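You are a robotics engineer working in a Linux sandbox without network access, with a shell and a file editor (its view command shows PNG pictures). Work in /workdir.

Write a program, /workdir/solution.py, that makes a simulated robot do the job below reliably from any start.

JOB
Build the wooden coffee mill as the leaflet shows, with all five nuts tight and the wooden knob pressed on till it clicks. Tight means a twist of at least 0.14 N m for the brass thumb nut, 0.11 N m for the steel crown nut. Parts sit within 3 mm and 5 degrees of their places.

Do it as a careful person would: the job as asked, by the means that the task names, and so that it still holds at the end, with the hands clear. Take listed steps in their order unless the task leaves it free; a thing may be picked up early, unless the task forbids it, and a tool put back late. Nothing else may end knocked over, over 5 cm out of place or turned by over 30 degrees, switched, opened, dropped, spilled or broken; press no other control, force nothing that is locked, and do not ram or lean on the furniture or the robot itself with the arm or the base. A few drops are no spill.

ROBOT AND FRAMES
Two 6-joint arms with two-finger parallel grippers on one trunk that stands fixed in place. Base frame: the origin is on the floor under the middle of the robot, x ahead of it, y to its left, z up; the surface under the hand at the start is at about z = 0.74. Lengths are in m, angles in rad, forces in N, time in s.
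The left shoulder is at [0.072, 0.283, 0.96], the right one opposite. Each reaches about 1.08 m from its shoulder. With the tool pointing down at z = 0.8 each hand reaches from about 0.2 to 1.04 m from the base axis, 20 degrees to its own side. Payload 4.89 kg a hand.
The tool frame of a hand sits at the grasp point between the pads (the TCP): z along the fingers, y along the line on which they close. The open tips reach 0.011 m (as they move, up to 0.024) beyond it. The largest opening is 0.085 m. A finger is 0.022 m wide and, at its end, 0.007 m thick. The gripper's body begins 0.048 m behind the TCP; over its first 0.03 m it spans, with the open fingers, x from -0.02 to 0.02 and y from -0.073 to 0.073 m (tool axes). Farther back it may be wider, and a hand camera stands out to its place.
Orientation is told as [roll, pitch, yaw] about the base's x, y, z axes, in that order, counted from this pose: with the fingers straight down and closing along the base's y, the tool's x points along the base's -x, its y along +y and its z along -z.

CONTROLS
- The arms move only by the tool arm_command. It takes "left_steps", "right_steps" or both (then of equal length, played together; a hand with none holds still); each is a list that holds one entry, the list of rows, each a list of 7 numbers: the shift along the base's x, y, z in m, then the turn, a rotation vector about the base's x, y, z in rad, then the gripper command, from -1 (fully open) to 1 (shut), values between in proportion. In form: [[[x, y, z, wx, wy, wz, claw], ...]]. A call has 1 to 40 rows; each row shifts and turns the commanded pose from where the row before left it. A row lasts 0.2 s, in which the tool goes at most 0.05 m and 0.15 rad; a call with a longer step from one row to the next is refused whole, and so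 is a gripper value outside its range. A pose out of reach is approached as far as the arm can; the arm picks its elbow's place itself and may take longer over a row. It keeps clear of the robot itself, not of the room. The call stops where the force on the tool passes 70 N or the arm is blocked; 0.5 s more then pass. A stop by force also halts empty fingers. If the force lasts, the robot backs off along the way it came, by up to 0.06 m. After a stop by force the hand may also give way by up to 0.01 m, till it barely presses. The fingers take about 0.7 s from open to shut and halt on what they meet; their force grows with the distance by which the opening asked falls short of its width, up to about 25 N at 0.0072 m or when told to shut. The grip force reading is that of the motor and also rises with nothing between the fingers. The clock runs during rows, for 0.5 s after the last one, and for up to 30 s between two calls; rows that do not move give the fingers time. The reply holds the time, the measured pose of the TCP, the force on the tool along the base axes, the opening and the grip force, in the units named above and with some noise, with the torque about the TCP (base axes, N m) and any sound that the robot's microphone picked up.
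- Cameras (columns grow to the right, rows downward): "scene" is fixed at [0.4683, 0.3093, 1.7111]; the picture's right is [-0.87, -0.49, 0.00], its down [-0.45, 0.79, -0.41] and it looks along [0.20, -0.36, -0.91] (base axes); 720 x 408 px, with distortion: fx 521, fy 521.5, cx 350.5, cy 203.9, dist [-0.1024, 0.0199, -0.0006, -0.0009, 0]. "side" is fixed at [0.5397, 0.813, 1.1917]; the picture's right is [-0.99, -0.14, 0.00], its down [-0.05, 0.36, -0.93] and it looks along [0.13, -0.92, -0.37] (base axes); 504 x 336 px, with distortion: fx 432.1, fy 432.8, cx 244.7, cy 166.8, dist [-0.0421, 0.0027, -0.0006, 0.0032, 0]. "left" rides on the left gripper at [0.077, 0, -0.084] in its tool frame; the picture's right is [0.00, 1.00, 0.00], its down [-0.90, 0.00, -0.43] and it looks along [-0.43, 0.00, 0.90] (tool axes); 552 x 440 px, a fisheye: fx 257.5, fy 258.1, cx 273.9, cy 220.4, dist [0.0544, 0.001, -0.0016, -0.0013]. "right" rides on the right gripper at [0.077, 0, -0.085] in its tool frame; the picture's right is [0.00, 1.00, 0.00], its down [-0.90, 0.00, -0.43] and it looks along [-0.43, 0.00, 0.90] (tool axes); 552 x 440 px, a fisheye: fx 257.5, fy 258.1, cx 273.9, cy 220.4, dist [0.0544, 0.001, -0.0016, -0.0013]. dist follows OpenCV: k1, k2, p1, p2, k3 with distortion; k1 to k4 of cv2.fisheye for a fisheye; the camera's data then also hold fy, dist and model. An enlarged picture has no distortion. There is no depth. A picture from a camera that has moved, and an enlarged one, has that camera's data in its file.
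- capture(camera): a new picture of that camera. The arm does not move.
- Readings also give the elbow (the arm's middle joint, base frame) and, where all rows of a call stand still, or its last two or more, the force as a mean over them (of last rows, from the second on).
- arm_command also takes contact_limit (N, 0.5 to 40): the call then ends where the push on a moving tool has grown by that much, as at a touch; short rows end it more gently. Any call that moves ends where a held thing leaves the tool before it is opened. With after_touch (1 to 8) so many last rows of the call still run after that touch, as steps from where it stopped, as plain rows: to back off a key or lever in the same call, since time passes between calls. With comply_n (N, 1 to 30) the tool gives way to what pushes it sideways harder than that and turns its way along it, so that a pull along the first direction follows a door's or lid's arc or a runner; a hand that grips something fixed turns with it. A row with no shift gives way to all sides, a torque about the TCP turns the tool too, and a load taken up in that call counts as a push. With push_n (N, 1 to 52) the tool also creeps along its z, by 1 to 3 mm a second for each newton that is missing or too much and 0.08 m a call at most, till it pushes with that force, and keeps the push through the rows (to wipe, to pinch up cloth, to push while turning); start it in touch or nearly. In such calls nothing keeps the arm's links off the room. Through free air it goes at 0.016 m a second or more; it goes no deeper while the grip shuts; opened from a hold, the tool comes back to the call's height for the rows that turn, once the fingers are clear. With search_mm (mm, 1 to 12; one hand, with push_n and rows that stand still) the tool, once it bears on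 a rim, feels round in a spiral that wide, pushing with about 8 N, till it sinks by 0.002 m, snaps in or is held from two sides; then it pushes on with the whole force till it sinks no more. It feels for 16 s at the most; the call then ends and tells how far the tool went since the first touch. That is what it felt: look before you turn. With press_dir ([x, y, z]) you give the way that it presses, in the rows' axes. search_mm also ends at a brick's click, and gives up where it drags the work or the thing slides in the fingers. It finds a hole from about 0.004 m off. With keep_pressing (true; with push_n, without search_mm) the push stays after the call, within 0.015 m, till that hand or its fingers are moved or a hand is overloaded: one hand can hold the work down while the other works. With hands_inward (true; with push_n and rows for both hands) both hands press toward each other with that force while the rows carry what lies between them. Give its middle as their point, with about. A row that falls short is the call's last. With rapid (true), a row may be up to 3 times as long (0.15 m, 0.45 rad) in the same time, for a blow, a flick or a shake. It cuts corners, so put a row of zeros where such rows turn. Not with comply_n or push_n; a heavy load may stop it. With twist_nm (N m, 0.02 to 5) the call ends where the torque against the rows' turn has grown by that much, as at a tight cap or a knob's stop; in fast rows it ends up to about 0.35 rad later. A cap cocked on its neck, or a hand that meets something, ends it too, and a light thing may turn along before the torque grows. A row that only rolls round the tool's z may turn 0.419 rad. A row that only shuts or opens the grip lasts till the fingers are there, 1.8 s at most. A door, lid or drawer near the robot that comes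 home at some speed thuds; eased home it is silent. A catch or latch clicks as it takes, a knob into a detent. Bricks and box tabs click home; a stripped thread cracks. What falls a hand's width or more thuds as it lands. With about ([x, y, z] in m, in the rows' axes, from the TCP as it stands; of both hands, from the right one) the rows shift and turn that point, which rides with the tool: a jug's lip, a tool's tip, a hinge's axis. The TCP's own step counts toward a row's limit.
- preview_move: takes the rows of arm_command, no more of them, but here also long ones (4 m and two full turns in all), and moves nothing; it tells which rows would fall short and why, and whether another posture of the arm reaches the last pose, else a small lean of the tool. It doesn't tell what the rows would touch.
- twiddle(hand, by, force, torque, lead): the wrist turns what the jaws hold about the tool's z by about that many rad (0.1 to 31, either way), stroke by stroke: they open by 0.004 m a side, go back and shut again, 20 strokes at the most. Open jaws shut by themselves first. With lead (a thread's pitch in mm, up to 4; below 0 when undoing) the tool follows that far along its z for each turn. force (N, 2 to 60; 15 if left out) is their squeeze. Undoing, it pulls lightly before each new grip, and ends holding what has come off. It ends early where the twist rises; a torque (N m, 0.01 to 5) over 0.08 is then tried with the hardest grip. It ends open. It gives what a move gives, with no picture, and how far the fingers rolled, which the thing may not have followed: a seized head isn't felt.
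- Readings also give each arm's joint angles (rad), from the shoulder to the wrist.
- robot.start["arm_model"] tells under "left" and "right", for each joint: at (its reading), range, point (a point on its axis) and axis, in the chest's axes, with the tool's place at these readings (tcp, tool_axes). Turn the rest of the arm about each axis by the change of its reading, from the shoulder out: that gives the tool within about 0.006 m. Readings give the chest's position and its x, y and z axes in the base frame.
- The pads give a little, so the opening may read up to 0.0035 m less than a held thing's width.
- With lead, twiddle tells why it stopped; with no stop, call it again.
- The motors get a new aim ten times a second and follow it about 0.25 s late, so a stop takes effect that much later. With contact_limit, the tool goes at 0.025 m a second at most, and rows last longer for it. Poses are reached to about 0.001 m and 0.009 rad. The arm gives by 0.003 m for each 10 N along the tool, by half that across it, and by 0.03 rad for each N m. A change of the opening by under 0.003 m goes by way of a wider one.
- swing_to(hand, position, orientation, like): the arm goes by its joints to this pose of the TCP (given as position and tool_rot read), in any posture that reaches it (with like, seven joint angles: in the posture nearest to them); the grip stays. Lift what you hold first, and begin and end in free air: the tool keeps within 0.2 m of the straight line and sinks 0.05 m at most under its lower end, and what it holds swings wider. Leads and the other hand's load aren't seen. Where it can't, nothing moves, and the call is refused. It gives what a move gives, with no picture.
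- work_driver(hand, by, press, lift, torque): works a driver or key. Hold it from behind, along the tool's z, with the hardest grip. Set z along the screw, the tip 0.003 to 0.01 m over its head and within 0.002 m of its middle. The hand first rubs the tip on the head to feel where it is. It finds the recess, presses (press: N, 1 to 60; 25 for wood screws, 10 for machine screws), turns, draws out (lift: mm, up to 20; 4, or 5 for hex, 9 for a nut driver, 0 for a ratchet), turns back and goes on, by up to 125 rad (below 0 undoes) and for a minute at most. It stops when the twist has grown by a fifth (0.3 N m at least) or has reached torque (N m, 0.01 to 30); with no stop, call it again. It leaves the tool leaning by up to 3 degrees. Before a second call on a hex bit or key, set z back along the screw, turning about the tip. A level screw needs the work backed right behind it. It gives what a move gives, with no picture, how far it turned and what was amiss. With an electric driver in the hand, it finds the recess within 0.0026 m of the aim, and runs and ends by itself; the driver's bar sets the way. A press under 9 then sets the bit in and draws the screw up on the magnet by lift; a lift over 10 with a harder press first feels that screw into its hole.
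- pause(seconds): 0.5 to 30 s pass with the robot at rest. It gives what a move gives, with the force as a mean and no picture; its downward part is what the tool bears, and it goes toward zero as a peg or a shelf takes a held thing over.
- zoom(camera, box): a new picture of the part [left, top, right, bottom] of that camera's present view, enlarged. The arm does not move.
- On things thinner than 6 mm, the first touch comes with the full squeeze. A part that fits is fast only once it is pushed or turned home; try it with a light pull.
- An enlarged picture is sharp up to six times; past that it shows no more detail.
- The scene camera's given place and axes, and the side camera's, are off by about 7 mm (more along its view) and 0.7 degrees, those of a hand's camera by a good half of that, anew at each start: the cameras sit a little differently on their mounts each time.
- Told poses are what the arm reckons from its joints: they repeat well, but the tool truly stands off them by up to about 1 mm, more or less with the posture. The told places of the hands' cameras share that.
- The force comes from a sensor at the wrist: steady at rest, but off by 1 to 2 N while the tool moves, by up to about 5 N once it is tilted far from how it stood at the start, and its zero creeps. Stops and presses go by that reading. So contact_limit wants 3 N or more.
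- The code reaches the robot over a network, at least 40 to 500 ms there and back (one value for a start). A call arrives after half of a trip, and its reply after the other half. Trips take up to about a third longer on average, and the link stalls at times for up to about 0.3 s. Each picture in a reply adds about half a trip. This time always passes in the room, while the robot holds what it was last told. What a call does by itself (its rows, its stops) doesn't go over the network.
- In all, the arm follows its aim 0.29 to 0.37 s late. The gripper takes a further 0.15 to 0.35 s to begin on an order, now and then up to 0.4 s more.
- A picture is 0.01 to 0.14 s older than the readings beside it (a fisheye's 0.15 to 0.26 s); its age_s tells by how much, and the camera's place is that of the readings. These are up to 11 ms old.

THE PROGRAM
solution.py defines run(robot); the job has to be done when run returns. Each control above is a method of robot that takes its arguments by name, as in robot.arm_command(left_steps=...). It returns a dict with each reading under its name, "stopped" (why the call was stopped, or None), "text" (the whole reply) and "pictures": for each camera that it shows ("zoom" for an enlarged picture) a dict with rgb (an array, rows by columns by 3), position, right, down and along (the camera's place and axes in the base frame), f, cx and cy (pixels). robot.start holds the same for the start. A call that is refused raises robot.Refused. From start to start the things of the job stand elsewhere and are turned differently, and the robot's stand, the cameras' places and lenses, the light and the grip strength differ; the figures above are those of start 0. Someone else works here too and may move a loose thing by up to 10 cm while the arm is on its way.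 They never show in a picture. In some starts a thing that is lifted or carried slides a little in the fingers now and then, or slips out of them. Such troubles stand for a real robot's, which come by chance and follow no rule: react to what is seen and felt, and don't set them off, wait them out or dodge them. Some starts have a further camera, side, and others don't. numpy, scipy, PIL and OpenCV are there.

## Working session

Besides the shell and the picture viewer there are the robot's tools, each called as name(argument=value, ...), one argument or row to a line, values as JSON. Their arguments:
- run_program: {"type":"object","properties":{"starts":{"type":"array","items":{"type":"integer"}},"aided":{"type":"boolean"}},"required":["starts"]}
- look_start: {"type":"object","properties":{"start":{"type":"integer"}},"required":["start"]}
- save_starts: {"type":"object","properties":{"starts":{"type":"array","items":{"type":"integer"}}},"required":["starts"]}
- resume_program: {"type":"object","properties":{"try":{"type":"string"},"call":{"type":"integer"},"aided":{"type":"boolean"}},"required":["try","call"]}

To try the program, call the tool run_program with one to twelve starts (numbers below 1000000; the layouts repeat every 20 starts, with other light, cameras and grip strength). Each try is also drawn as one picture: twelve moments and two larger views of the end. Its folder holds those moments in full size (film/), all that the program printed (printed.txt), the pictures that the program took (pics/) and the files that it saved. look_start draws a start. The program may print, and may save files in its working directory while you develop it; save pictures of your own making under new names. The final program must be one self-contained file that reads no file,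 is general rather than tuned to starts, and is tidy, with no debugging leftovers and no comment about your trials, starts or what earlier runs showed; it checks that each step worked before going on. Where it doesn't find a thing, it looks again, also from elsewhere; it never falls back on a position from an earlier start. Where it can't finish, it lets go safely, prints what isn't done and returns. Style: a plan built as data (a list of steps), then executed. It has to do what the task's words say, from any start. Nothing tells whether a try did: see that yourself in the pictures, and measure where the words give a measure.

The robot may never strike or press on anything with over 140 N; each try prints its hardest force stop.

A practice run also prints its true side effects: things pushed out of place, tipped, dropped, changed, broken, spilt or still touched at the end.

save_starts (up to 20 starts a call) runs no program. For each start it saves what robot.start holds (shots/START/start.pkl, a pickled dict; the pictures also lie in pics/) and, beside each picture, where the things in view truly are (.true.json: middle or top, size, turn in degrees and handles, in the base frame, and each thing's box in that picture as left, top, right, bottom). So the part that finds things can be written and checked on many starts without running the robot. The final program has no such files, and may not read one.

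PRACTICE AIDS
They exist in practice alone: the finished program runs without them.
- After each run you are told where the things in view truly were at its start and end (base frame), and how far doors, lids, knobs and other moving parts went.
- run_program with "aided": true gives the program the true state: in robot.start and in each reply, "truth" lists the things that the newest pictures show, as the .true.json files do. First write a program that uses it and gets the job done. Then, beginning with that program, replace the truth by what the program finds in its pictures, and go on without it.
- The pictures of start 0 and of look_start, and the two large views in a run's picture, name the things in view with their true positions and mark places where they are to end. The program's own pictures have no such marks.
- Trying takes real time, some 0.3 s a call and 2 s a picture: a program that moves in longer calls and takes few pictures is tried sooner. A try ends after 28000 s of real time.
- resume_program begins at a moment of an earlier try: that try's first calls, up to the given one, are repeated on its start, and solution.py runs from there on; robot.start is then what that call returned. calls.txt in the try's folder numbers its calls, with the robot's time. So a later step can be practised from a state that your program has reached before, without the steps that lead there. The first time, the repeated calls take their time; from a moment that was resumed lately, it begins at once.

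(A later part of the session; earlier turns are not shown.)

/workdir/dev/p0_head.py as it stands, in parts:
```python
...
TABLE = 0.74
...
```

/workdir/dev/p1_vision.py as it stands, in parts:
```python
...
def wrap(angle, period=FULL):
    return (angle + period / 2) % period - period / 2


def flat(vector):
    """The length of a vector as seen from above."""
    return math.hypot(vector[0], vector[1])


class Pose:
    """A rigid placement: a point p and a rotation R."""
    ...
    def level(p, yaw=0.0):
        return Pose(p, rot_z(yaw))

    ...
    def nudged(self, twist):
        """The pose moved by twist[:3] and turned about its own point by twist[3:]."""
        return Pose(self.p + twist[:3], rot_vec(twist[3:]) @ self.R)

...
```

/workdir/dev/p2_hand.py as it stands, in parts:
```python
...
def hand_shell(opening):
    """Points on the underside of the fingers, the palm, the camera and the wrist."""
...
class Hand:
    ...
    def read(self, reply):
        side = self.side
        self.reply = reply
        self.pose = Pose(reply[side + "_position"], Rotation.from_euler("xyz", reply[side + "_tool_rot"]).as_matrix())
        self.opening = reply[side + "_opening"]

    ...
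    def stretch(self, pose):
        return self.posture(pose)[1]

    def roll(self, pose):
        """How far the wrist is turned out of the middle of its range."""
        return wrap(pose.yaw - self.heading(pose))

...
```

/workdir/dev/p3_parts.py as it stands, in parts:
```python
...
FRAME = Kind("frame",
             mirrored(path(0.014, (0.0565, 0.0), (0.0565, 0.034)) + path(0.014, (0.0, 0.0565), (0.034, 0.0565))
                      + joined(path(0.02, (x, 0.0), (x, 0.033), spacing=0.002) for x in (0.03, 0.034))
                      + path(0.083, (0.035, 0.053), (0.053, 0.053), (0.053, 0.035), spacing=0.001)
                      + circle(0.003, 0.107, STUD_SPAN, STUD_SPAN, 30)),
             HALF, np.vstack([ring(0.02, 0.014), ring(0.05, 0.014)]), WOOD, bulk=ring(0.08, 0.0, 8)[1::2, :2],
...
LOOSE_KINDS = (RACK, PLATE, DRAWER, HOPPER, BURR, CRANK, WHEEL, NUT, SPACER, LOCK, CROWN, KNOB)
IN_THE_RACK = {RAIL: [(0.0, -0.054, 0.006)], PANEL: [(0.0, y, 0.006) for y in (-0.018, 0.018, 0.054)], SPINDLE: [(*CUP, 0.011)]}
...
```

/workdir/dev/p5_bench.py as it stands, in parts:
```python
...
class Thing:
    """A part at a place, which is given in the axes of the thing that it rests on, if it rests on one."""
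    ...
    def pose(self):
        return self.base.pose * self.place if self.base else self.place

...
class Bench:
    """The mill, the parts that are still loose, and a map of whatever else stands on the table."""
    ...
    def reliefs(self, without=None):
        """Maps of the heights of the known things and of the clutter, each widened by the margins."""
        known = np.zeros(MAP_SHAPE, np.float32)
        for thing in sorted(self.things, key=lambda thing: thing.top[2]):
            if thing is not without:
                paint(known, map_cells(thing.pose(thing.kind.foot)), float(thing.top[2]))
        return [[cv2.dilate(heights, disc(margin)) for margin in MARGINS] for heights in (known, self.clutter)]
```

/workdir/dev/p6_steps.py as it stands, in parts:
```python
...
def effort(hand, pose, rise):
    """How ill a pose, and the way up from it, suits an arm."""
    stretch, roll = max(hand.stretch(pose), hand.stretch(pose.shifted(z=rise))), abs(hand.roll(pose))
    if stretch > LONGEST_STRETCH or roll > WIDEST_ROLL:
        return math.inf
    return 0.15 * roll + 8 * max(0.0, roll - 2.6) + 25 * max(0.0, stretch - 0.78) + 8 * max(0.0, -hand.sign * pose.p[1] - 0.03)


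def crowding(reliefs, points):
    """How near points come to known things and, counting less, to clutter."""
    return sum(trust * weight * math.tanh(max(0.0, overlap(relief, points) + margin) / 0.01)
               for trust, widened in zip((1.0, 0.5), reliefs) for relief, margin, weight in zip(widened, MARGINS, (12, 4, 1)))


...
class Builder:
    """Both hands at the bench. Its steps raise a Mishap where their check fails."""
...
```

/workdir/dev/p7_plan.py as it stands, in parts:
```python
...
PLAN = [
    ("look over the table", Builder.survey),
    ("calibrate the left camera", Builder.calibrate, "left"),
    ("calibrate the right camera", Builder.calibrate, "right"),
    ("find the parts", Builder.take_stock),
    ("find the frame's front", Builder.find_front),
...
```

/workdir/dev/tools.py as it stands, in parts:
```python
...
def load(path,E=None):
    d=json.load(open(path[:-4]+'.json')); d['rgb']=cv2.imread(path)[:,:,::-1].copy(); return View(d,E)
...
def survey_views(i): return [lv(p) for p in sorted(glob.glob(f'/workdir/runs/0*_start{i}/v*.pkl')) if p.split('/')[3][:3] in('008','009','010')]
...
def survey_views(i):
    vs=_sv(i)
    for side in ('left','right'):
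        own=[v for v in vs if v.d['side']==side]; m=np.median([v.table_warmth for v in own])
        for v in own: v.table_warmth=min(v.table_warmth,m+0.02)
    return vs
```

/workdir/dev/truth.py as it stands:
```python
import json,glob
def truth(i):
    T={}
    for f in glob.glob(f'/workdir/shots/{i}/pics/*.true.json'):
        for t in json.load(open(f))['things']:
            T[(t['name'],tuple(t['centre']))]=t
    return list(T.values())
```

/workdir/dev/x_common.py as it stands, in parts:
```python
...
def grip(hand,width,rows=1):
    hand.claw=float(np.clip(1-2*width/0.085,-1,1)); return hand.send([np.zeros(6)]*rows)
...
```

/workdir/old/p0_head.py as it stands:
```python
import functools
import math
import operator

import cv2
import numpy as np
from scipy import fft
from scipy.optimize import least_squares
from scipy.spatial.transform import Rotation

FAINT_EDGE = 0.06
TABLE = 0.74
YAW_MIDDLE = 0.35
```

```bash
cd /workdir; cat > my/stock.py <<'E'
exec(open('/workdir/dev/tools.py').read())
for i in map(int,sys.argv[1:]):
    vs=survey_views(i); b=Bench(); T={t['name']:t for t in truth(i)}
    f=T['mill frame']; b.identify_mill=lambda v:setattr(b,'mill',Thing(FRAME,Pose.level([*f['centre'][:2],TABLE],math.radians(f['yaw']))))
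    b.identify(vs,[])
    pickle.dump(([(x.kind.name,x.pose.p,x.pose.yaw) for x in b.things if not x.base],b.clutter),open(f'my/stock{i}.pkl','wb'))
E
(OMP_NUM_THREADS=1 python3 my/stock.py 0 1 2 3 4 5 6 7 8 9 & OMP_NUM_THREADS=1 python3 my/stock.py 10 11 12 13 14 15 16 17 18 19; wait)
cat > dev/mock.py <<'E'
exec(open('/workdir/dev/tools.py').read())
KN={k.name:k for k in (FRAME,*LOOSE_KINDS)}
class Mock:
    class Refused(Exception): pass
    def __init__(s,i):
        s.start=pickle.load(open(f'/workdir/shots/{i}/start.pkl','rb')); s.r=dict(s.start); s.t=0; s.width=0; s.spun=0; s.calls=0; s.pics=0; s.warn=set()
    def zoom(s,camera,box):
        s.pics+=1
        if min(box[2]-box[0],box[3]-box[1])<24: s.warn.add('box')
        return dict(pictures=dict(zoom=dict(rgb=np.zeros((16,16,3)),f=600,cx=8,cy=8)))
    def twiddle(s,hand,**k): s.spun=0; s.t+=15; return dict(s.r,stopped='the twist at the wrist rose to the torque asked for')
    def arm_command(s,**k):
        side='left' if 'left_steps' in k else 'right'; h=[h for h in B.hands if h.side==side][0]; rows=k[side+'_steps'][0]; s.calls+=1
        assert 1<=len(rows)<=40,len(rows)
        p=h.aim; stop=None; roll=h.roll(p)
        for r in rows:
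            r=np.array(r); rolling=np.linalg.norm(np.cross(r[3:6],p.R[:,2]))<1e-3 and not r[:3].any()
            assert np.linalg.norm(r[:3])<=0.05 and np.linalg.norm(r[3:6])<=(0.419 if rolling else 0.15),r
            p=p.nudged(r[:6]); s.t+=0.2
            if h.stretch(p)>0.8135: s.warn.add(f'{TITLE} stretch {h.stretch(p):.3f}')
            roll+=wrap(h.roll(p)-roll)
            if abs(roll)>3.02: s.warn.add(f'{TITLE} roll')
        if 'twist_nm' in k and rows[0][5]<0:
            s.spun+=5.8
            if s.spun>38: stop='twist'
        w=max((1-rows[-1][6])*0.0425,s.width if rows[-1][6]>0.99 else 0); s.t+=0.8
        s.r=dict(s.r,stopped=stop,text='heard: snap',**{side+'_position':p.p,side+'_tool_rot':Rotation.from_matrix(p.R).as_euler('xyz'),side+'_opening':w}); return s.r
def locate(view,kind,guess,reach,turn=0): return 0.9,guess
def identify(self,views,in_hand):
    L,self.clutter=pickle.load(open(f'/workdir/my/stock{I}.pkl','rb'))
    th=[Thing(KN[n],Pose.level(p,y)) for n,p,y in L]; self.mill=th[0]; self.loose=th[1:]
    self.loose+=[Thing(k,Pose(p),th[1]) for k,ps in IN_THE_RACK.items() for p in ps]
Bench.identify=identify
_ch=Builder.choose
def ch(self,f,t):
    c=_ch(self,f,t); hand,hold,pose,seat=c; R.width=f.grip.width
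    rel=self.bench.reliefs(without=t); g=pose*hold
    CH[TITLE]=(hand.side[0],round(math.acos(min(1,hold.R[2,2])),2),round(crowding(rel,g(hand_shell(f.grip.opening))),1),round(effort(hand,g,0.05),1),round(effort(hand,seat*hold,f.entry+0.015),1),f.kind.name)
    return c
Builder.choose=ch
_hv=Builder.hover
def hv(self,hand,point,height,*a):
    _hv(self,hand,point,height,*a); c=(hand.pose*hand.mount).p
    if flat(c-point)>0.015 or c[2]-point[2]>height+0.06: R.warn.add(f'{TITLE[4:]} look off {flat(c-point):.2f} h {c[2]-point[2]:.2f}')
Builder.hover=hv
for I in map(int,sys.argv[1:]):
    R=Mock(I); B=Builder(R); CH={}
    for TITLE,action,*a in PLAN:
        try: action(B,*a)
        except Mishap as e:
            if 'label' not in str(e): print(I,TITLE,e); break
    print(I,f't={R.t:.0f} calls={R.calls} pics={R.pics}',''.join(c[0] for c in CH.values()),[c for c in CH.values() if c[1]>0 or c[2]>1.2 or max(c[3:5])>1.2],sorted(R.warn),flush=True)
E
(OMP_NUM_THREADS=1 python3 dev/mock.py 0 1 2 3 4 5 6 7 8 9 & OMP_NUM_THREADS=1 python3 dev/mock.py 10 11 12 13 14 15 16 17 18 19; wait) 2>&1 | sort -n -s | cut -c1-700
```

```text
0 t=1256 calls=463 pics=138 llllllrrrrrlrrrrrrr [('l', 0.0, 8.7, 0.2, 0.2, 'front rail'), ('l', 0.0, 0.0, np.float64(2.5), 0.1, 'top plate'), ('r', 0.2, 0.5, 0.1, 0.0, 'thumb nut')] ['ten thumb nut 4 look off 0.03 h 0.13', 'the spindle in look off 0.00 h 0.22', 'thumb nut 4 on its stud look off 0.03 h 0.13']
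1 t=1244 calls=457 pics=136 llllllrrrrrlrrrrrlr [('l', 0.0, 3.1, 0.3, np.float64(0.2), 'wall panel'), ('l', 0.0, 11.2, 0.3, 0.1, 'front rail'), ('r', 0.2, 8.5, np.float64(0.3), 0.0, 'thumb nut')] ['the spindle in look off 0.00 h 0.22', 'thumb nut 4 on its stud look off 0.02 h 0.34']
2 t=1245 calls=465 pics=138 llllllrrlrrlrlrrllr [('l', 0.0, 0.0, 0.0, 2.6, 'drawer'), ('l', 0.0, 8.7, 0.2, 0.2, 'front rail'), ('l', 0.2, 0.0, 0.0, 0.3, 'crank'), ('l', 0.2, 0.0, 0.1, 0.0, 'crown nut')] ['the spindle in look off 0.00 h 0.22']
3 t=1240 calls=458 pics=138 lllllrrrrrrrrrrrrrr [('l', 0.0, 8.1, 0.0, np.float64(0.8), 'drawer'), ('l', 0.12, 8.7, 0.2, np.float64(0.5), 'front rail'), ('r', 0.2, 0.9, 0.1, 0.0, 'thumb nut'), ('r', 0.2, 0.5, 0.1, 0.2, 'hopper'), ('r', 0.0, 2.5, 0.2, 0.0, 'spacer')] ['the spindle in look off 0.00 h 0.22']
4 t=1252 calls=461 pics=138 llllllrrrrrlrrrrrrr [('l', 0.0, 9.2, 0.3, 0.0, 'front rail')] ['the spindle in look off 0.00 h 0.22']
5 t=1269 calls=463 pics=138 lllllllrrrrlrrrrrrr [('l', 0.0, 1.4, 0.2, 0.0, 'wall panel'), ('l', 0.0, 1.4, 0.2, 0.2, 'wall panel'), ('l', 0.0, 9.2, 0.2, np.float64(0.2), 'front rail'), ('r', 0.0, 2.5, 0.1, 0.0, 'thumb nut'), ('r', 0.2, 0.0, 0.1, 0.0, 'lock ring')] ['the spindle in look off 0.00 h 0.23']
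6 t=1291 calls=466 pics=138 llllllrrrrrlrrrrrrr [('l', 0.0, 8.7, 0.3, 0.1, 'front rail'), ('r', 0.0, 8.5, 0.0, 0.2, 'hopper')] ['the spindle in look off 0.00 h 0.23']
7 t=1286 calls=466 pics=138 llllllrrrlrlrrrrrrr [('l', 0.12, 0.0, 0.3, 0.1, 'wall panel'), ('l', 0.0, 8.7, 0.3, 0.1, 'front rail'), ('r', 0.2, 0.5, 0.2, np.float64(0.0), 'thumb nut')] ['the spindle in look off 0.00 h 0.22', 'thumb nut 3 on its stud look off 0.00 h 0.23']
8 t=1199 calls=450 pics=136 rlllllrrrrrrrrrrrrr [('l', 0.0, 8.7, 0.2, np.float64(0.3), 'front rail'), ('r', 0.2, 0.0, 0.2, 0.0, 'spacer'), ('r', 0.3, 0.0, 0.4, 0.0, 'crown nut')] ['the spindle in look off 0.00 h 0.22']
9 t=1252 calls=462 pics=138 llllllrlllllrrllllr [('l', 0.0, 8.7, 0.2, 0.2, 'front rail'), ('l', 0.0, 0.0, 2.5, 0.1, 'top plate'), ('r', 0.4, 0.5, 0.1, np.float64(0.7), 'hopper')] ['the spindle in look off 0.00 h 0.22']
10 t=1269 calls=463 pics=138 llllllrrrrrlrrrlrrr [('l', 0.0, 8.7, 0.3, np.float64(0.3), 'front rail'), ('l', 0.0, 0.0, 1.3, 0.1, 'top plate'), ('r', 0.12, 0.0, 0.2, 0.0, 'thumb nut'), ('r', 0.0, 8.5, 0.0, 0.2, 'crank')] ['the spindle in look off 0.00 h 0.22']
11 t=1255 calls=463 pics=138 rllllllllrrlrrrrrrr [('r', 0.0, 0.5, np.float64(1.7), np.float64(0.6), 'drawer'), ('l', 0.0, 8.7, 0.2, 0.2, 'front rail'), ('r', 0.0, 2.5, 0.1, np.float64(0.3), 'grind wheel')] ['the spindle in look off 0.00 h 0.23']
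12 t=1240 calls=461 pics=138 llllllrrrrrlrrrrrrr [('l', 0.0, 8.7, 0.2, 0.2, 'front rail'), ('l', 0.0, 0.0, 1.6, 0.0, 'top plate'), ('r', 0.2, 0.0, np.float64(0.7), 0.0, 'thumb nut'), ('r', 0.4, 0.8, 0.1, 0.2, 'hopper'), ('r', 0.12, 0.0, 0.2, 0.0, 'lock ring')] ['the spindle in look off 0.00 h 0.22']
13 t=1216 calls=460 pics=138 llllllllllllrllllll [('l', 0.0, 8.7, 0.2, 0.2, 'front rail')] ['the spindle in look off 0.00 h 0.22']
14 t=1208 calls=457 pics=138 lllllrrrrrrrrrrrrrr [('l', 0.0, 9.2, 0.2, np.float64(0.3), 'front rail')] ['the spindle in look off 0.00 h 0.22']
15 t=1246 calls=463 pics=138 llllllrrrrrlrrrrrrr [('l', 0.12, 0.5, 0.5, 0.2, 'drawer'), ('l', 0.0, 8.7, 0.2, 0.0, 'front rail'), ('r', 0.2, 0.0, 0.1, np.float64(0.1), 'crown nut')] ['the spindle in look off 0.00 h 0.23']
16 t=1251 calls=456 pics=136 llllllrrllrlrrrrrrr [('l', 0.0, 1.5, 0.2, 0.1, 'wall panel'), ('l', 0.0, 11.2, 0.2, 0.2, 'front rail'), ('r', 0.12, 2.5, np.float64(0.5), np.float64(0.2), 'spacer'), ('r', 0.12, 0.0, 0.1, np.float64(0.2), 'grind wheel'), ('r', 0.0, 1.4, 0.1, np.float64(0.2), 'lock ring')] ['the spindle in look off 0.00 h 0.22']
17 t=1201 calls=456 pics=138 lllllrrrrrrrrrrrrrr [('l', 0.0, 8.7, 0.2, np.float64(0.3), 'front rail')] ['the spindle in look off 0.00 h 0.22']
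18 t=1261 calls=463 pics=138 llllllrrlrrlrrrrrrr [('l', 0.0, 3.4, 0.2, np.float64(0.7), 'wall panel'), ('l', 0.0, 1.5, 0.2, np.float64(0.4), 'wall panel'), ('l', 0.12, 8.7, 0.2, np.float64(0.4), 'front rail'), ('l', 0.0, 0.2, np.float64(1.7), 0.1, 'top plate'), ('r', 0.2, 0.0, 0.0, 0.0, 'thumb nut'), ('r', 0.2, 0.0, 0.2, 0.0, 'thumb nut'), ('r', 0.0, 4.7, 0.1, 0.2, 'crank')] ['the spindle in look off 0.00 h 0.22']
19 t=1205 calls=453 pics=136 lllllllrrrrlrrrrrlr [('l', 0.0, 2.5, 0.0, 0.1, 'drawer'), ('l', 0.0, 8.7, 0.3, 0.2, 'front rail')] ['the spindle in look off 0.00 h 0.22']
```

```bash
cd /workdir; ls; wc -l dev/p*.py dev/dbg.py dev/mock.py; cat dev/build.sh; cat dev/p0_head.py dev/p1_vision.py
```

```text
__pycache__
dev
my
old
pics
runs
shots
solution.py
start0
   26 dev/p0_head.py
  241 dev/p1_vision.py
  167 dev/p2_hand.py
  102 dev/p3_parts.py
   90 dev/p4_search.py
  135 dev/p5_bench.py
  470 dev/p6_steps.py
   75 dev/p7_plan.py
   54 dev/dbg.py
   52 dev/mock.py
 1412 total
#!/bin/bash
cd /workdir; cat dev/p[0-9]_*.py > solution.py; for f in "$@"; do cat dev/$f.py >> solution.py; done; python3 -m py_compile solution.py && wc -l solution.py
"""Builds the wooden coffee mill of the leaflet.

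The hand cameras survey the table and are calibrated on a thumb nut. Each part is then looked at from close above,
gripped, carried over the mill, whose marks are measured by the same hand, and lowered into its seat by feel.
PLAN, at the end of the file, lists the steps; run works through them and tries a step again when it goes wrong.
"""
import functools
import itertools
import math
import operator
from dataclasses import dataclass

import cv2
import numpy as np
from scipy import fft
from scipy.optimize import least_squares
from scipy.spatial.transform import Rotation

TABLE = 0.74
QUARTER, HALF, FULL = math.pi / 2, math.pi, 2 * math.pi


class Mishap(Exception):
    """Something was not as the step expected it."""


# ---------------------------------------------------------------- geometry

UP = np.array([0.0, 0.0, 1.0])


def rot_z(angle):
    c, s = math.cos(angle), math.sin(angle)
    return np.array([[c, -s, 0.0], [s, c, 0.0], [0.0, 0.0, 1.0]])


def rot_vec(vector):
    return Rotation.from_rotvec(vector).as_matrix()


def wrap(angle, period=FULL):
    return (angle + period / 2) % period - period / 2


def flat(vector):
    """The length of a vector as seen from above."""
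    return math.hypot(vector[0], vector[1])


class Pose:
    """A rigid placement: a point p and a rotation R."""

    def __init__(self, p=(0.0, 0.0, 0.0), R=None):
        self.p = np.array(p, float)
        self.R = np.eye(3) if R is None else np.array(R, float)

    @staticmethod
    def level(p, yaw=0.0):
        return Pose(p, rot_z(yaw))

    @staticmethod
    def leaning(p, yaw, lean):
        """A pose whose z axis leans back, away from its x axis."""
        return Pose(p, rot_z(yaw) @ rot_vec([0.0, -lean, 0.0]))

    def __mul__(self, other):
        return Pose(self.p + self.R @ other.p, self.R @ other.R)

    def __call__(self, points):
        return np.asarray(points, float) @ self.R.T + self.p

    def inverse(self):
        return Pose(-self.R.T @ self.p, self.R.T)

    def shifted(self, x=0.0, y=0.0, z=0.0):
        """The same pose, moved along the base axes."""
        return Pose(self.p + (x, y, z), self.R)

    def at_height(self, z):
        return Pose((self.p[0], self.p[1], z), self.R)

    def turned(self, angle):
        """The same pose, turned about its own z axis."""
        return Pose(self.p, self.R @ rot_z(angle))

    def nudged(self, twist):
        """The pose moved by twist[:3] and turned about its own point by twist[3:]."""
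        return Pose(self.p + twist[:3], rot_vec(twist[3:]) @ self.R)

    def twist_to(self, other):
        return np.r_[other.p - self.p, Rotation.from_matrix(other.R @ self.R.T).as_rotvec()]

    @property
    def yaw(self):
        return math.atan2(self.R[1, 0] - self.R[0, 1], self.R[0, 0] + self.R[1, 1])


# ---------------------------------------------------------------- outlines

class Outline:
    """Edges of a part as sample points with their tangents, in the part's own axes."""

    def __init__(self, points, tangents):
        self.points, self.tangents = np.asarray(points, float), np.asarray(tangents, float)

    def __add__(self, other):
        return Outline(np.vstack([self.points, other.points]), np.vstack([self.tangents, other.tangents]))

    def __len__(self):
        return len(self.points)

    def placed(self, pose):
        return Outline(pose(self.points), self.tangents @ pose.R.T)

    def only(self, keep):
        return Outline(self.points[keep], self.tangents[keep])


def circle(radius, z, x=0.0, y=0.0, count=None):
    a = np.linspace(0, FULL, count or int(np.clip(radius * 5000, 24, 96)), endpoint=False)
    return Outline(np.c_[x + radius * np.cos(a), y + radius * np.sin(a), np.full(len(a), z)],
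                   np.c_[-np.sin(a), np.cos(a), np.zeros(len(a))])


def line(a, b, spacing=0.0015):
    a, b = np.array(a, float), np.array(b, float)
    length = np.linalg.norm(b - a)
    count = max(3, int(length / spacing))
    s = (np.arange(count)[:, None] + 1.0) / (count + 1)
    return Outline(a + s * (b - a), np.tile((b - a) / length, (count, 1)))


def joined(outlines):
    return functools.reduce(operator.add, outlines)


def path(z, *corners, spacing=0.0015):
    return joined(line((*a, z), (*b, z), spacing) for a, b in zip(corners, corners[1:]))


def rectangle(x, y, z, spacing=0.0015):
    return path(z, (-x, -y), (x, -y), (x, y), (-x, y), (-x, -y), spacing=spacing)


def mirrored(outline, x=(1, -1), y=(1, -1)):
    return joined(Outline(outline.points * (a, b, 1), outline.tangents * (a, b, 1)) for a in x for b in y)


def ring(radius, z, count=12):
    return circle(radius, z, count=count).points


# ---------------------------------------------------------------- pictures

FAINT_EDGE = 0.06


def sample(image, uv):
    """Bilinear samples of an image at pixel places uv (..., 2); zero outside of it."""
    places = np.asarray(uv, np.float32).reshape(-1, 2)
    count = len(places)
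    padded = np.zeros((-(-count // 1024) * 1024, 2), np.float32)
    padded[:count] = places
    values = cv2.remap(image, padded.reshape(-1, 1024, 2), None, cv2.INTER_LINEAR)
    return values.reshape(len(padded), -1)[:count].reshape(uv.shape[:-1] + image.shape[2:])


def doubled_angles(gx, gy):
    """Edge direction as a doubled angle, from the slopes of the colours; its length nears one at any distinct edge."""
    xx, yy, xy = (gx * gx).sum(2), (gy * gy).sum(2), (gx * gy).sum(2)
    return np.dstack([xx - yy, 2 * xy]) / (xx + yy + FAINT_EDGE ** 2)[..., None]


def camera_pose(picture):
    axes = np.array([picture["right"], picture["down"], picture["along"]], float).T
    return Pose(picture["position"], Rotation.from_matrix(axes).as_matrix())


class View:
    """An enlarged (undistorted) picture of a hand's camera, and where that hand stood."""

    def __init__(self, picture, hand_pose, mount):
        self.rgb = np.ascontiguousarray(picture["rgb"], np.uint8)
        self.f, self.centre = float(picture["f"]), np.array([picture["cx"], picture["cy"]], float)
        self.hand_pose, self.camera = hand_pose, hand_pose * mount
        self.logarithm = np.log(self.rgb.astype(np.float32) + 25.0)
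        self.warmth = np.log(cv2.GaussianBlur(self.rgb.astype(np.float32), (0, 0), 1.5) + 10.0) @ np.float32([1.0, -0.3, -0.7])
        self.table_warmth = np.percentile(self.warmth[::4, ::4], 15)
        self._gradients = {}

    def project(self, points):
        local = (np.asarray(points, float) - self.camera.p) @ self.camera.R
        return local[..., :2] / np.maximum(local[..., 2:], 1e-3) * self.f + self.centre

    def scale(self, point):
        """Pixels per metre at a point."""
        return self.f / max(0.02, (point - self.camera.p) @ self.camera.R[:, 2])

    def inside(self, uv, margin=3):
        rows, columns = self.rgb.shape[:2]
        return ((uv[..., 0] > margin) & (uv[..., 0] < columns - 1 - margin)
                & (uv[..., 1] > margin) & (uv[..., 1] < rows - 1 - margin))

    def tint(self):
        """For each pixel, how much warmer its colour is than the table, which is the coldest thing around."""
        return self.warmth - self.table_warmth

    def gradients(self, blur):
        """Slopes of the logarithmic colours along columns and rows, scaled to the height of a step."""
        if blur not in self._gradients:
            image = cv2.GaussianBlur(self.logarithm, (0, 0), blur)
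            gain = 2.5 * math.hypot(blur, 1.0) / 8
            self._gradients[blur] = (cv2.Sobel(image, cv2.CV_32F, 1, 0) * gain, cv2.Sobel(image, cv2.CV_32F, 0, 1) * gain)
        return self._gradients[blur]

    def edge_places(self, outline):
        """Pixel places and unit normals of an outline that is given in the base frame."""
        uv = self.project(outline.points)
        along = self.project(outline.points + 1e-4 * outline.tangents) - uv
        along /= np.linalg.norm(along, axis=-1, keepdims=True) + 1e-12
        return uv, np.stack([along[..., 1], -along[..., 0]], -1)

    def nearest_edges(self, outline, reach):
        """For each sample: the pixel of the best edge within reach (m), the normal, and a weight."""
        uv, n = self.edge_places(outline)
        half = max(2.5, reach * self.scale(outline.points.mean(0)))
        steps = np.linspace(-half, half, 25)
        places = uv[:, None] + steps[None, :, None] * n[:, None]
        gx, gy = (sample(g, places) for g in self.gradients(float(np.clip(round(half / 5), 1.0, 3.0))))
        nx, ny = n[:, None, :1], n[:, None, 1:]
        across = np.linalg.norm(gx * nx + gy * ny, axis=2)
        strength = np.maximum(across - 0.7 * np.linalg.norm(gx * ny - gy * nx, axis=2), 0)
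        middle = across[:, 1:-1]
        is_peak = (middle >= across[:, :-2]) & (middle > across[:, 2:])
        merit = np.sqrt(strength[:, 1:-1]) * is_peak * np.exp(-0.8 * (steps[1:-1] / half) ** 2)
        k = merit.argmax(1) + 1
        rows = np.arange(len(k))
        before, peak, after = across[rows, k - 1], across[rows, k], across[rows, k + 1]
        offset = steps[k] + (steps[1] - steps[0]) * np.clip(0.5 * (before - after) / (before - 2 * peak + after - 1e-9), -1, 1)
        weight = strength[rows, k] ** 2 / (strength[rows, k] ** 2 + FAINT_EDGE ** 2)
        return uv + offset[:, None] * n, n, weight * (merit.max(1) > 0) * self.inside(uv, half)


def fit_outline(views, outline, pose, freedom, reaches=(0.0012, 0.0007, 0.0004, 0.0004)):
    """Draws an outline onto the edges of the views. freedom: the usual error of x, y, z and the three turns."""
    freedom = np.asarray(freedom, float)
    free = np.flatnonzero(freedom)
    moved = np.zeros(6)
    for reach in reaches:
        found = [(view, *view.nearest_edges(outline.placed(pose), reach)) for view in views]

        def misses(trial):
            return np.concatenate([((view.project(trial(outline.points)) - uv) * n).sum(1) / view.scale(pose.p)
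                                   for view, uv, n, _ in found])

        weights = np.concatenate([entry[3] for entry in found])
        for _ in range(4):
            miss = misses(pose)
            slopes = np.array([(misses(pose.nudged(np.eye(6)[k] * 1e-5)) - miss) / 1e-5 for k in free]).T
            w = weights / (1 + (miss / (0.35 * reach)) ** 2) / (0.0006 ** 2)
            prior = 1 / freedom[free] ** 2
            step = np.zeros(6)
            step[free] = -np.linalg.solve(slopes.T @ (slopes * w[:, None]) + np.diag(prior),
                                          slopes.T @ (w * miss) + prior * moved[free])
            pose, moved = pose.nudged(step), moved + step
    support = float(np.mean(weights * (np.abs(misses(pose)) < 0.00035)))
    return pose, support
```

```bash
cd /workdir; cat dev/p2_hand.py dev/p3_parts.py
```

```text
# ---------------------------------------------------------------- the hands

STILL = np.zeros(6)
WIDEST = 0.085
LONGEST_STRETCH = 0.811
WIDEST_ROLL = 2.95


def fisheye_pixels(lens, local):
    """Where points, given in the camera's axes, lie in its plain picture."""
    radius = np.hypot(local[:, 0], local[:, 1]) + 1e-9
    angle = np.arctan2(radius, local[:, 2])
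    bent = angle * (1 + sum(k * angle ** (2 * i + 2) for i, k in enumerate(lens["dist"])))
    return local[:, :2] * (bent / radius)[:, None] * (lens["f"], lens["fy"]) + (lens["cx"], lens["cy"])


def finger_length(opening):
    """How far the fingertips stand beyond the grasp point at an opening."""
    return 0.011 + 0.057 * (math.cos(math.asin(opening / 0.114 - 0.103)) - 0.7668)


@functools.lru_cache(maxsize=None)
def hand_shell(opening):
    """Points on the underside of the fingers, the palm, the camera and the wrist."""
    half, tips = opening / 2, -finger_length(opening)
    profile = [(0.011, half, 0.0), (0.011, half + 0.007, 0.0), (0.011, half + 0.013, 0.025), (0.018, half + 0.02, 0.038),
               (0.02, min(half + 0.033, 0.073), 0.046), (0.02, 0.06, 0.06), (0.02, 0.073, 0.075), (0.02, 0.0, 0.06)]
    fingers = [(x * wide, side * y, tips + z) for wide, y, z in profile for x in (-1, -0.33, 0.33, 1) for side in (-1, 1)]
    camera = [(x, y, 0.066) for x in np.linspace(-0.1, -0.03, 7) for y in np.linspace(-0.025, 0.025, 5)]
    return np.vstack([fingers, camera, ring(0.045, 0.075, 24), ring(0.07, 0.17, 32)])


class Hand:
    """One arm with its gripper and camera. Its pose has x away from the camera, y along the grip and z up the wrist."""

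    def __init__(self, robot, side):
        self.robot, self.side = robot, side
        self.sign = 1 if side == "left" else -1
        self.base = np.add(robot.start["chest position"], robot.start["arm_model"][side]["point"][0])
        self.home = Pose.level((0.45, self.sign * 0.46, 1.08))
        self.claw, self.load = -1.0, None
        self.read(robot.start)
        self.aim = self.pose
        self.lens = robot.start["pictures"][side]
        self.told_mount = self.mount = self.pose.inverse() * camera_pose(self.lens)

    def read(self, reply):
        side = self.side
        self.reply = reply
        self.pose = Pose(reply[side + "_position"], Rotation.from_euler("xyz", reply[side + "_tool_rot"]).as_matrix())
        self.opening = reply[side + "_opening"]

    def posture(self, pose):
        """The heading of the arm's plane, and the distance from the shoulder to the end of the forearm."""
        wrist = pose((0.0, 0.0, 0.242)) - self.base
        heading = math.atan2(wrist[1], wrist[0]) + self.sign * math.asin(0.1333 / max(flat(wrist), 0.14))
        across = np.array([-math.sin(heading), math.cos(heading), 0.0])
        forward = np.cross(across, pose.R[:, 2])
        return heading, np.linalg.norm(wrist + self.sign * 0.1333 * across - 0.0997 * forward / np.linalg.norm(forward))

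    def heading(self, pose):
        return self.posture(pose)[0]

    def stretch(self, pose):
        return self.posture(pose)[1]

    def roll(self, pose):
        """How far the wrist is turned out of the middle of its range."""
        return wrap(pose.yaw - self.heading(pose))

    def within_reach(self, pose):
        """The pose, drawn toward the shoulder at the same height as far as the arm needs it."""
        for _ in range(3):
            excess = self.stretch(pose) - LONGEST_STRETCH
            if excess <= 0:
                break
            outward = (pose.p - self.base) * (1, 1, 0)
            pose = pose.shifted(*(-1.05 * excess * outward / flat(outward)))
        return pose

    def camera_at(self, point, yaw=0.0, lean=0.0):
        """The hand's pose that brings its camera to a point."""
        return Pose.leaning(point, yaw, lean) * Pose(-self.mount.p)

    def between(self, start, end, shares):
        """Poses on the straight way from start to end. Turns about the vertical never pass the wrist's stop."""
        yaws = [self.heading(pose) + self.roll(pose) for pose in (start, end)]
        leans = [Rotation.from_matrix(rot_z(-pose.yaw) @ pose.R).as_rotvec() for pose in (start, end)]
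        return [self.within_reach(Pose(start.p + s * (end.p - start.p),
                                       rot_z(yaws[0] + s * (yaws[1] - yaws[0])) @ rot_vec(leans[0] + s * (leans[1] - leans[0]))))
                for s in shares]

    def rows_through(self, poses, step):
        """Rows that ease from pose to pose and come to rest at each."""
        rows, here = [], self.aim
        for pose in poses:
            way = [here] + self.between(here, pose, np.linspace(0.125, 1.0, 8))
            legs = np.array([a.twist_to(b) for a, b in zip(way, way[1:])])
            length = 8 * max(np.linalg.norm(legs[:, :3], axis=1).max() / step, np.linalg.norm(legs[:, 3:], axis=1).max() / 0.14)
            if length < 0.005:
                continue
            weights = np.r_[0.5, np.ones(math.ceil(length) - 1), 0.5] if length > 0.6 else np.ones(1)
            way = [here] + self.between(here, pose, np.cumsum(weights) / weights.sum())
            rows += [a.twist_to(b) for a, b in zip(way, way[1:])] + [STILL]
            here = way[-1]
        return rows

    def send(self, rows, **options):
        """Plays rows of [shift, turn] with the present claw. Gives the reason why they were stopped, if they were."""
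        for first in range(0, len(rows), 40):
            part = [[float(value) for value in row] + [self.claw] for row in rows[first:first + 40]]
            self.read(self.robot.arm_command(**{self.side + "_steps": [part]}, **options))
            for row in part:
                self.aim = self.aim.nudged(np.array(row[:6]))
            stop = self.reply["stopped"] or ("out of reach" if "out of reach" in self.reply["text"] else None)
            if stop or "push_n" in options:
                self.aim = self.pose
                return stop
        return None

    def move(self, *poses, step=0.045):
        stop = self.send(self.rows_through(poses, step))
        if stop:
            raise Mishap(f"the {self.side} hand was stopped: {stop}")
        error = self.aim.twist_to(self.pose)
        self.aim = self.aim.nudged(error * (np.abs(error) > np.repeat((0.0011, 0.008), 3)))

    def feel(self, shift, limit, step):
        """Goes straight by a shift until it is pushed back with limit (N). Tells whether it was stopped."""
        count = max(1, math.ceil(np.linalg.norm(shift) / step))
        return bool(self.send([np.r_[np.divide(shift, count), 0.0, 0.0, 0.0]] * count + [STILL], contact_limit=limit))

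    def settle(self, goal, points, tolerance):
        """Works points that ride with the hand (in its axes) exactly over their places, against the play of the joints."""
        self.move(goal)
        for attempt in range(8):
            misses = (goal(points) - self.pose(points)) * (1, 1, 0)
            if np.linalg.norm(misses, axis=1).max() < tolerance * (1 + 0.12 * attempt):
                break
            aim = self.aim.nudged(0.5 * np.r_[misses.mean(0), 0.0, 0.0, wrap(goal.yaw - self.pose.yaw)])
            self.move(aim.nudged(np.r_[rot_z(2.4 * attempt) @ (0.003, 0.0, 0.0), 0.0, 0.0, 0.012 * (-1) ** attempt]), aim)

    def spin(self, angle, **options):
        """Rolls the wrist about the tool's own axis. Gives the angle that it went and whether it was stopped."""
        before, count = self.roll(self.pose), max(1, math.ceil(abs(angle) / 0.41))
        stop = self.send([np.r_[0.0, 0.0, 0.0, self.aim.R[:, 2] * angle / count]] * count + [STILL], **options)
        return self.roll(self.pose) - before, bool(stop)

    def set_opening(self, opening):
        claw = float(np.clip(1 - 2 * opening / WIDEST, -1, 1))
        if abs(claw - self.claw) > 1e-6:
            self.claw = claw
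            self.send([STILL])

    def holds(self, width):
        return width - 0.004 < self.opening < width + 0.0025

    def look(self, points):
        """An enlarged picture that holds the points."""
        uv = fisheye_pixels(self.lens, (self.pose * self.mount).inverse()(np.asarray(points, float)))
        rows, columns = self.lens["rgb"].shape[:2]
        low = np.clip(np.floor(uv.min(0)), 0, (columns - 25, rows - 25))
        high = np.clip(np.ceil(uv.max(0)), low + 24, (columns - 1, rows - 1))
        reply = self.robot.zoom(camera=self.side, box=[int(v) for v in (*low, *high)])
        return View(reply["pictures"]["zoom"], self.pose, self.mount)


# ---------------------------------------------------------------- what things look like

class Kind:
    """A kind of part or mark: its level edges, over an origin in its underside, and the turn after which they repeat.

    A part that lies on the table also has points on its upper skin, with their range of tint. fine holds the edges for an
    exact fit where those differ, calm the points of a plain face, and bulk the points that stand out beyond the edges.
    """

    def __init__(self, name, outline, period=0.0, skin=None, tints=None, fine=None, calm=None, bulk=(), least_score=0.1):
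        self.name, self.outline, self.period, self.tints, self.calm = name, outline, period, tints, calm
        self.skin = None if skin is None else np.array(skin, float)
        self.least_score = least_score
        self.fine = outline if fine is None else fine
        self.radius = np.hypot(*outline.points[:, :2].T).max()
        self.height = outline.points[:, 2].max()
        body = np.vstack([outline.points[:, :2], np.reshape(bulk, (-1, 2))])
        self.foot = np.c_[body, np.zeros(len(body))]

    def surroundings(self):
        """Points just outside the part, at the height of its skin."""
        ways = ring(1.0, 0.0)
        rim = self.outline.points[(self.outline.points @ ways.T).argmax(0)]
        rim = np.vstack([rim, (rim + np.roll(rim, 1, 0)) / 2])
        return (rim + np.vstack([ways, ways]) * (0.005 + 0.08 * self.radius)) * (1, 1, 0) + (0, 0, self.skin[0, 2])

    def alike(self, pose):
        """The poses in which the part looks and fits the same; a choice of them where it is round."""
        return [pose.turned(angle) for angle in np.arange(0.0, FULL - 1e-6, self.period or FULL / 24)]


GREY, WOOD, COPPER, BRASS = (0.03, 0.45), (0.25, 1.1), (0.3, 2.0), (0.45, 2.0)
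STUD_SPAN, CRANK_THROW, CUP = 0.046, 0.065, (0.068, 0.05)

FRAME = Kind("frame",
             mirrored(path(0.014, (0.0565, 0.0), (0.0565, 0.034)) + path(0.014, (0.0, 0.0565), (0.034, 0.0565))
                      + joined(path(0.02, (x, 0.0), (x, 0.033), spacing=0.002) for x in (0.03, 0.034))
                      + path(0.083, (0.035, 0.053), (0.053, 0.053), (0.053, 0.035), spacing=0.001)
                      + circle(0.003, 0.107, STUD_SPAN, STUD_SPAN, 30)),
             HALF, np.vstack([ring(0.02, 0.014), ring(0.05, 0.014)]), WOOD, bulk=ring(0.08, 0.0, 8)[1::2, :2],
             calm=mirrored(joined(path(0.014, (x, 0.0), (x, 0.033), spacing=0.003) for x in (0.005, 0.012, 0.02))).points)
DRAWER = Kind("drawer",
              mirrored(path(0.042, (0.0, -0.0345), (0.034, -0.0345), (0.034, -0.029), (0.0, -0.029))
                       + path(0.038, (0.029, -0.029), (0.029, 0.0535), (0.0, 0.0535))
                       + path(0.038, (0.025, -0.029), (0.025, 0.0495), (0.0, 0.0495)), y=(1,)),
              FULL, [(x, y, 0.038) for x in (-0.026, 0.0, 0.026) for y in (-0.02, 0.0, 0.02, 0.04)], WOOD,
              bulk=[(-0.008, -0.0535), (0.008, -0.0535)])
RACK = Kind("rack",
            mirrored(path(0.016, (0.0, 0.068), (0.048, 0.068), (0.048, 0.058)) + path(0.016, (0.048, 0.05), (0.048, 0.022))
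                     + path(0.016, (0.048, 0.014), (0.048, 0.0))) + circle(0.016, 0.022, *CUP, count=120),
            FULL, [(x, y, 0.016) for x in (-0.044, 0.044) for y in (-0.036, 0.0, 0.036)] + [(CUP[0], CUP[1] - 0.013, 0.022)] * 3, WOOD)
PANEL = Kind("wall panel", rectangle(0.0385, 0.003, 0.069, 0.001), HALF)
RAIL = Kind("front rail", rectangle(0.0385, 0.003, 0.025, 0.001), HALF)
PLATE = Kind("top plate",
             rectangle(0.057, 0.057, 0.01, 0.003) + circle(0.0174, 0.01, count=60)
             + mirrored(circle(0.0035, 0.01, STUD_SPAN, STUD_SPAN, 16)), QUARTER, ring(0.035, 0.01), WOOD)
NUT = Kind("thumb nut", circle(0.0108, 0.013) + circle(0.0032, 0.013), 0.0, ring(0.007, 0.013), BRASS)
BURR = Kind("ring burr", circle(0.024, 0.024) + circle(0.015, 0.024), 0.0, ring(0.0195, 0.024), GREY)
SPINDLE = Kind("spindle", circle(0.002, 0.109) + circle(0.003, 0.108) + circle(0.0049, 0.0865, count=36), QUARTER,
               calm=ring(0.0015, 0.109), bulk=ring(0.0105, 0.0)[:, :2])
HOPPER = Kind("hopper",
              circle(0.038, 0.038) + circle(0.0358, 0.038) + circle(0.0055, 0.04)
              + mirrored(path(0.038, (0.011, 0.005), (0.033, 0.005), spacing=0.001)),
              HALF, ring(0.033, 0.038)[[1, 2, 3, 4, 5, 7, 8, 9, 10, 11]], COPPER)
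SPACER = Kind("spacer", circle(0.009, 0.012) + circle(0.0057, 0.012), 0.0, ring(0.0076, 0.012), GREY)
WHEEL = Kind("grind wheel", circle(0.0195, 0.008) + circle(0.0056, 0.008), 0.0, ring(0.012, 0.008), BRASS)
LOCK = Kind("lock ring", circle(0.013, 0.008) + circle(0.0056, 0.008), 0.0, ring(0.0095, 0.008), GREY)
CRANK = Kind("crank",
             rectangle(0.01, 0.01, 0.012, 0.001) + rectangle(0.0039, 0.0039, 0.012, 0.001)
             + path(0.006, (0.012, 0.006), (0.072, 0.006), (0.072, -0.006), (0.012, -0.006))
             + circle(0.0024, 0.026, CRANK_THROW, 0.0, 16),
             FULL, [(x, 0.0, 0.006) for x in np.linspace(0.02, 0.05, 7)] + list(ring(0.007, 0.012, 4)), GREY)
CROWN = Kind("crown nut", circle(0.0122, 0.008, count=36) + circle(0.0092, 0.012), 0.0, ring(0.004, 0.015), GREY)
KNOB = Kind("knob", circle(0.0128, 0.026) + circle(0.009, 0.032, count=20), 0.0, ring(0.006, 0.032), WOOD)

LOOSE_KINDS = (RACK, PLATE, DRAWER, HOPPER, BURR, CRANK, WHEEL, NUT, SPACER, LOCK, CROWN, KNOB)
IN_THE_RACK = {RAIL: [(0.0, -0.054, 0.006)], PANEL: [(0.0, y, 0.006) for y in (-0.018, 0.018, 0.054)], SPINDLE: [(*CUP, 0.011)]}


def two_posts():
    """The grooved tops of the two posts at the frame's -x side, and their studs as seen from between them."""
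    groove = path(0.083, (0.047, 0.053), (0.035, 0.053), (0.035, 0.0485), (0.039, 0.0485), (0.039, 0.0418), (0.035, 0.0418),
                  (0.035, 0.035), spacing=0.0007)
    tops = groove + Outline(groove.points[:, [1, 0, 2]], groove.tangents[:, [1, 0, 2]]) + circle(0.002, 0.108, STUD_SPAN, STUD_SPAN)
    flanks = joined(line((x, STUD_SPAN, 0.085), (x, STUD_SPAN, 0.106), 0.001) for x in (STUD_SPAN - 0.003, STUD_SPAN + 0.003))
    return Kind("posts", mirrored(tops, x=(-1,)), FULL, fine=mirrored(tops + flanks, x=(-1,)))


POSTS = two_posts()
COVERED_MILL = Kind("mill", rectangle(0.057, 0.057, 0.094, 0.002), QUARTER, mirrored(line((0.052, 0.0, 0.094), (0.052, 0.03, 0.094), 0.008)).points, WOOD)
STUD = Kind("stud", circle(0.002, 0.108) + circle(0.003, 0.107), calm=ring(0.0015, 0.108))
PLATE_HOLE = Kind("hole in the plate", circle(0.0174, 0.084))
BURR_FLANGE = Kind("burr's flange", circle(0.024, 0.102))
SHAFT = Kind("spindle's tip", SPINDLE.outline.placed(Pose((0.0, 0.0, 0.076))), calm=ring(0.0015, 0.185))
SQUARE = Kind("spindle's square", SHAFT.outline + rectangle(0.0033, 0.0033, 0.173, 0.0005), QUARTER, calm=SHAFT.calm)
THREAD = Kind("spindle's thread", circle(0.002, 0.185) + circle(0.003, 0.184), calm=SHAFT.calm)
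PIN = Kind("crank's pin", circle(0.0024, 0.186), calm=ring(0.0019, 0.186))
NUT_ON_STUD = Kind("nut on its stud", circle(0.0108, 0.111) + circle(0.0032, 0.111))
CROWN_ON_SPINDLE = Kind("crown nut on the spindle", CROWN.outline.placed(Pose((0.0, 0.0, 0.18))))
KNOB_ON_CRANK = Kind("knob on the crank", KNOB.outline.placed(Pose((0.0, 0.0, 0.166))))
```

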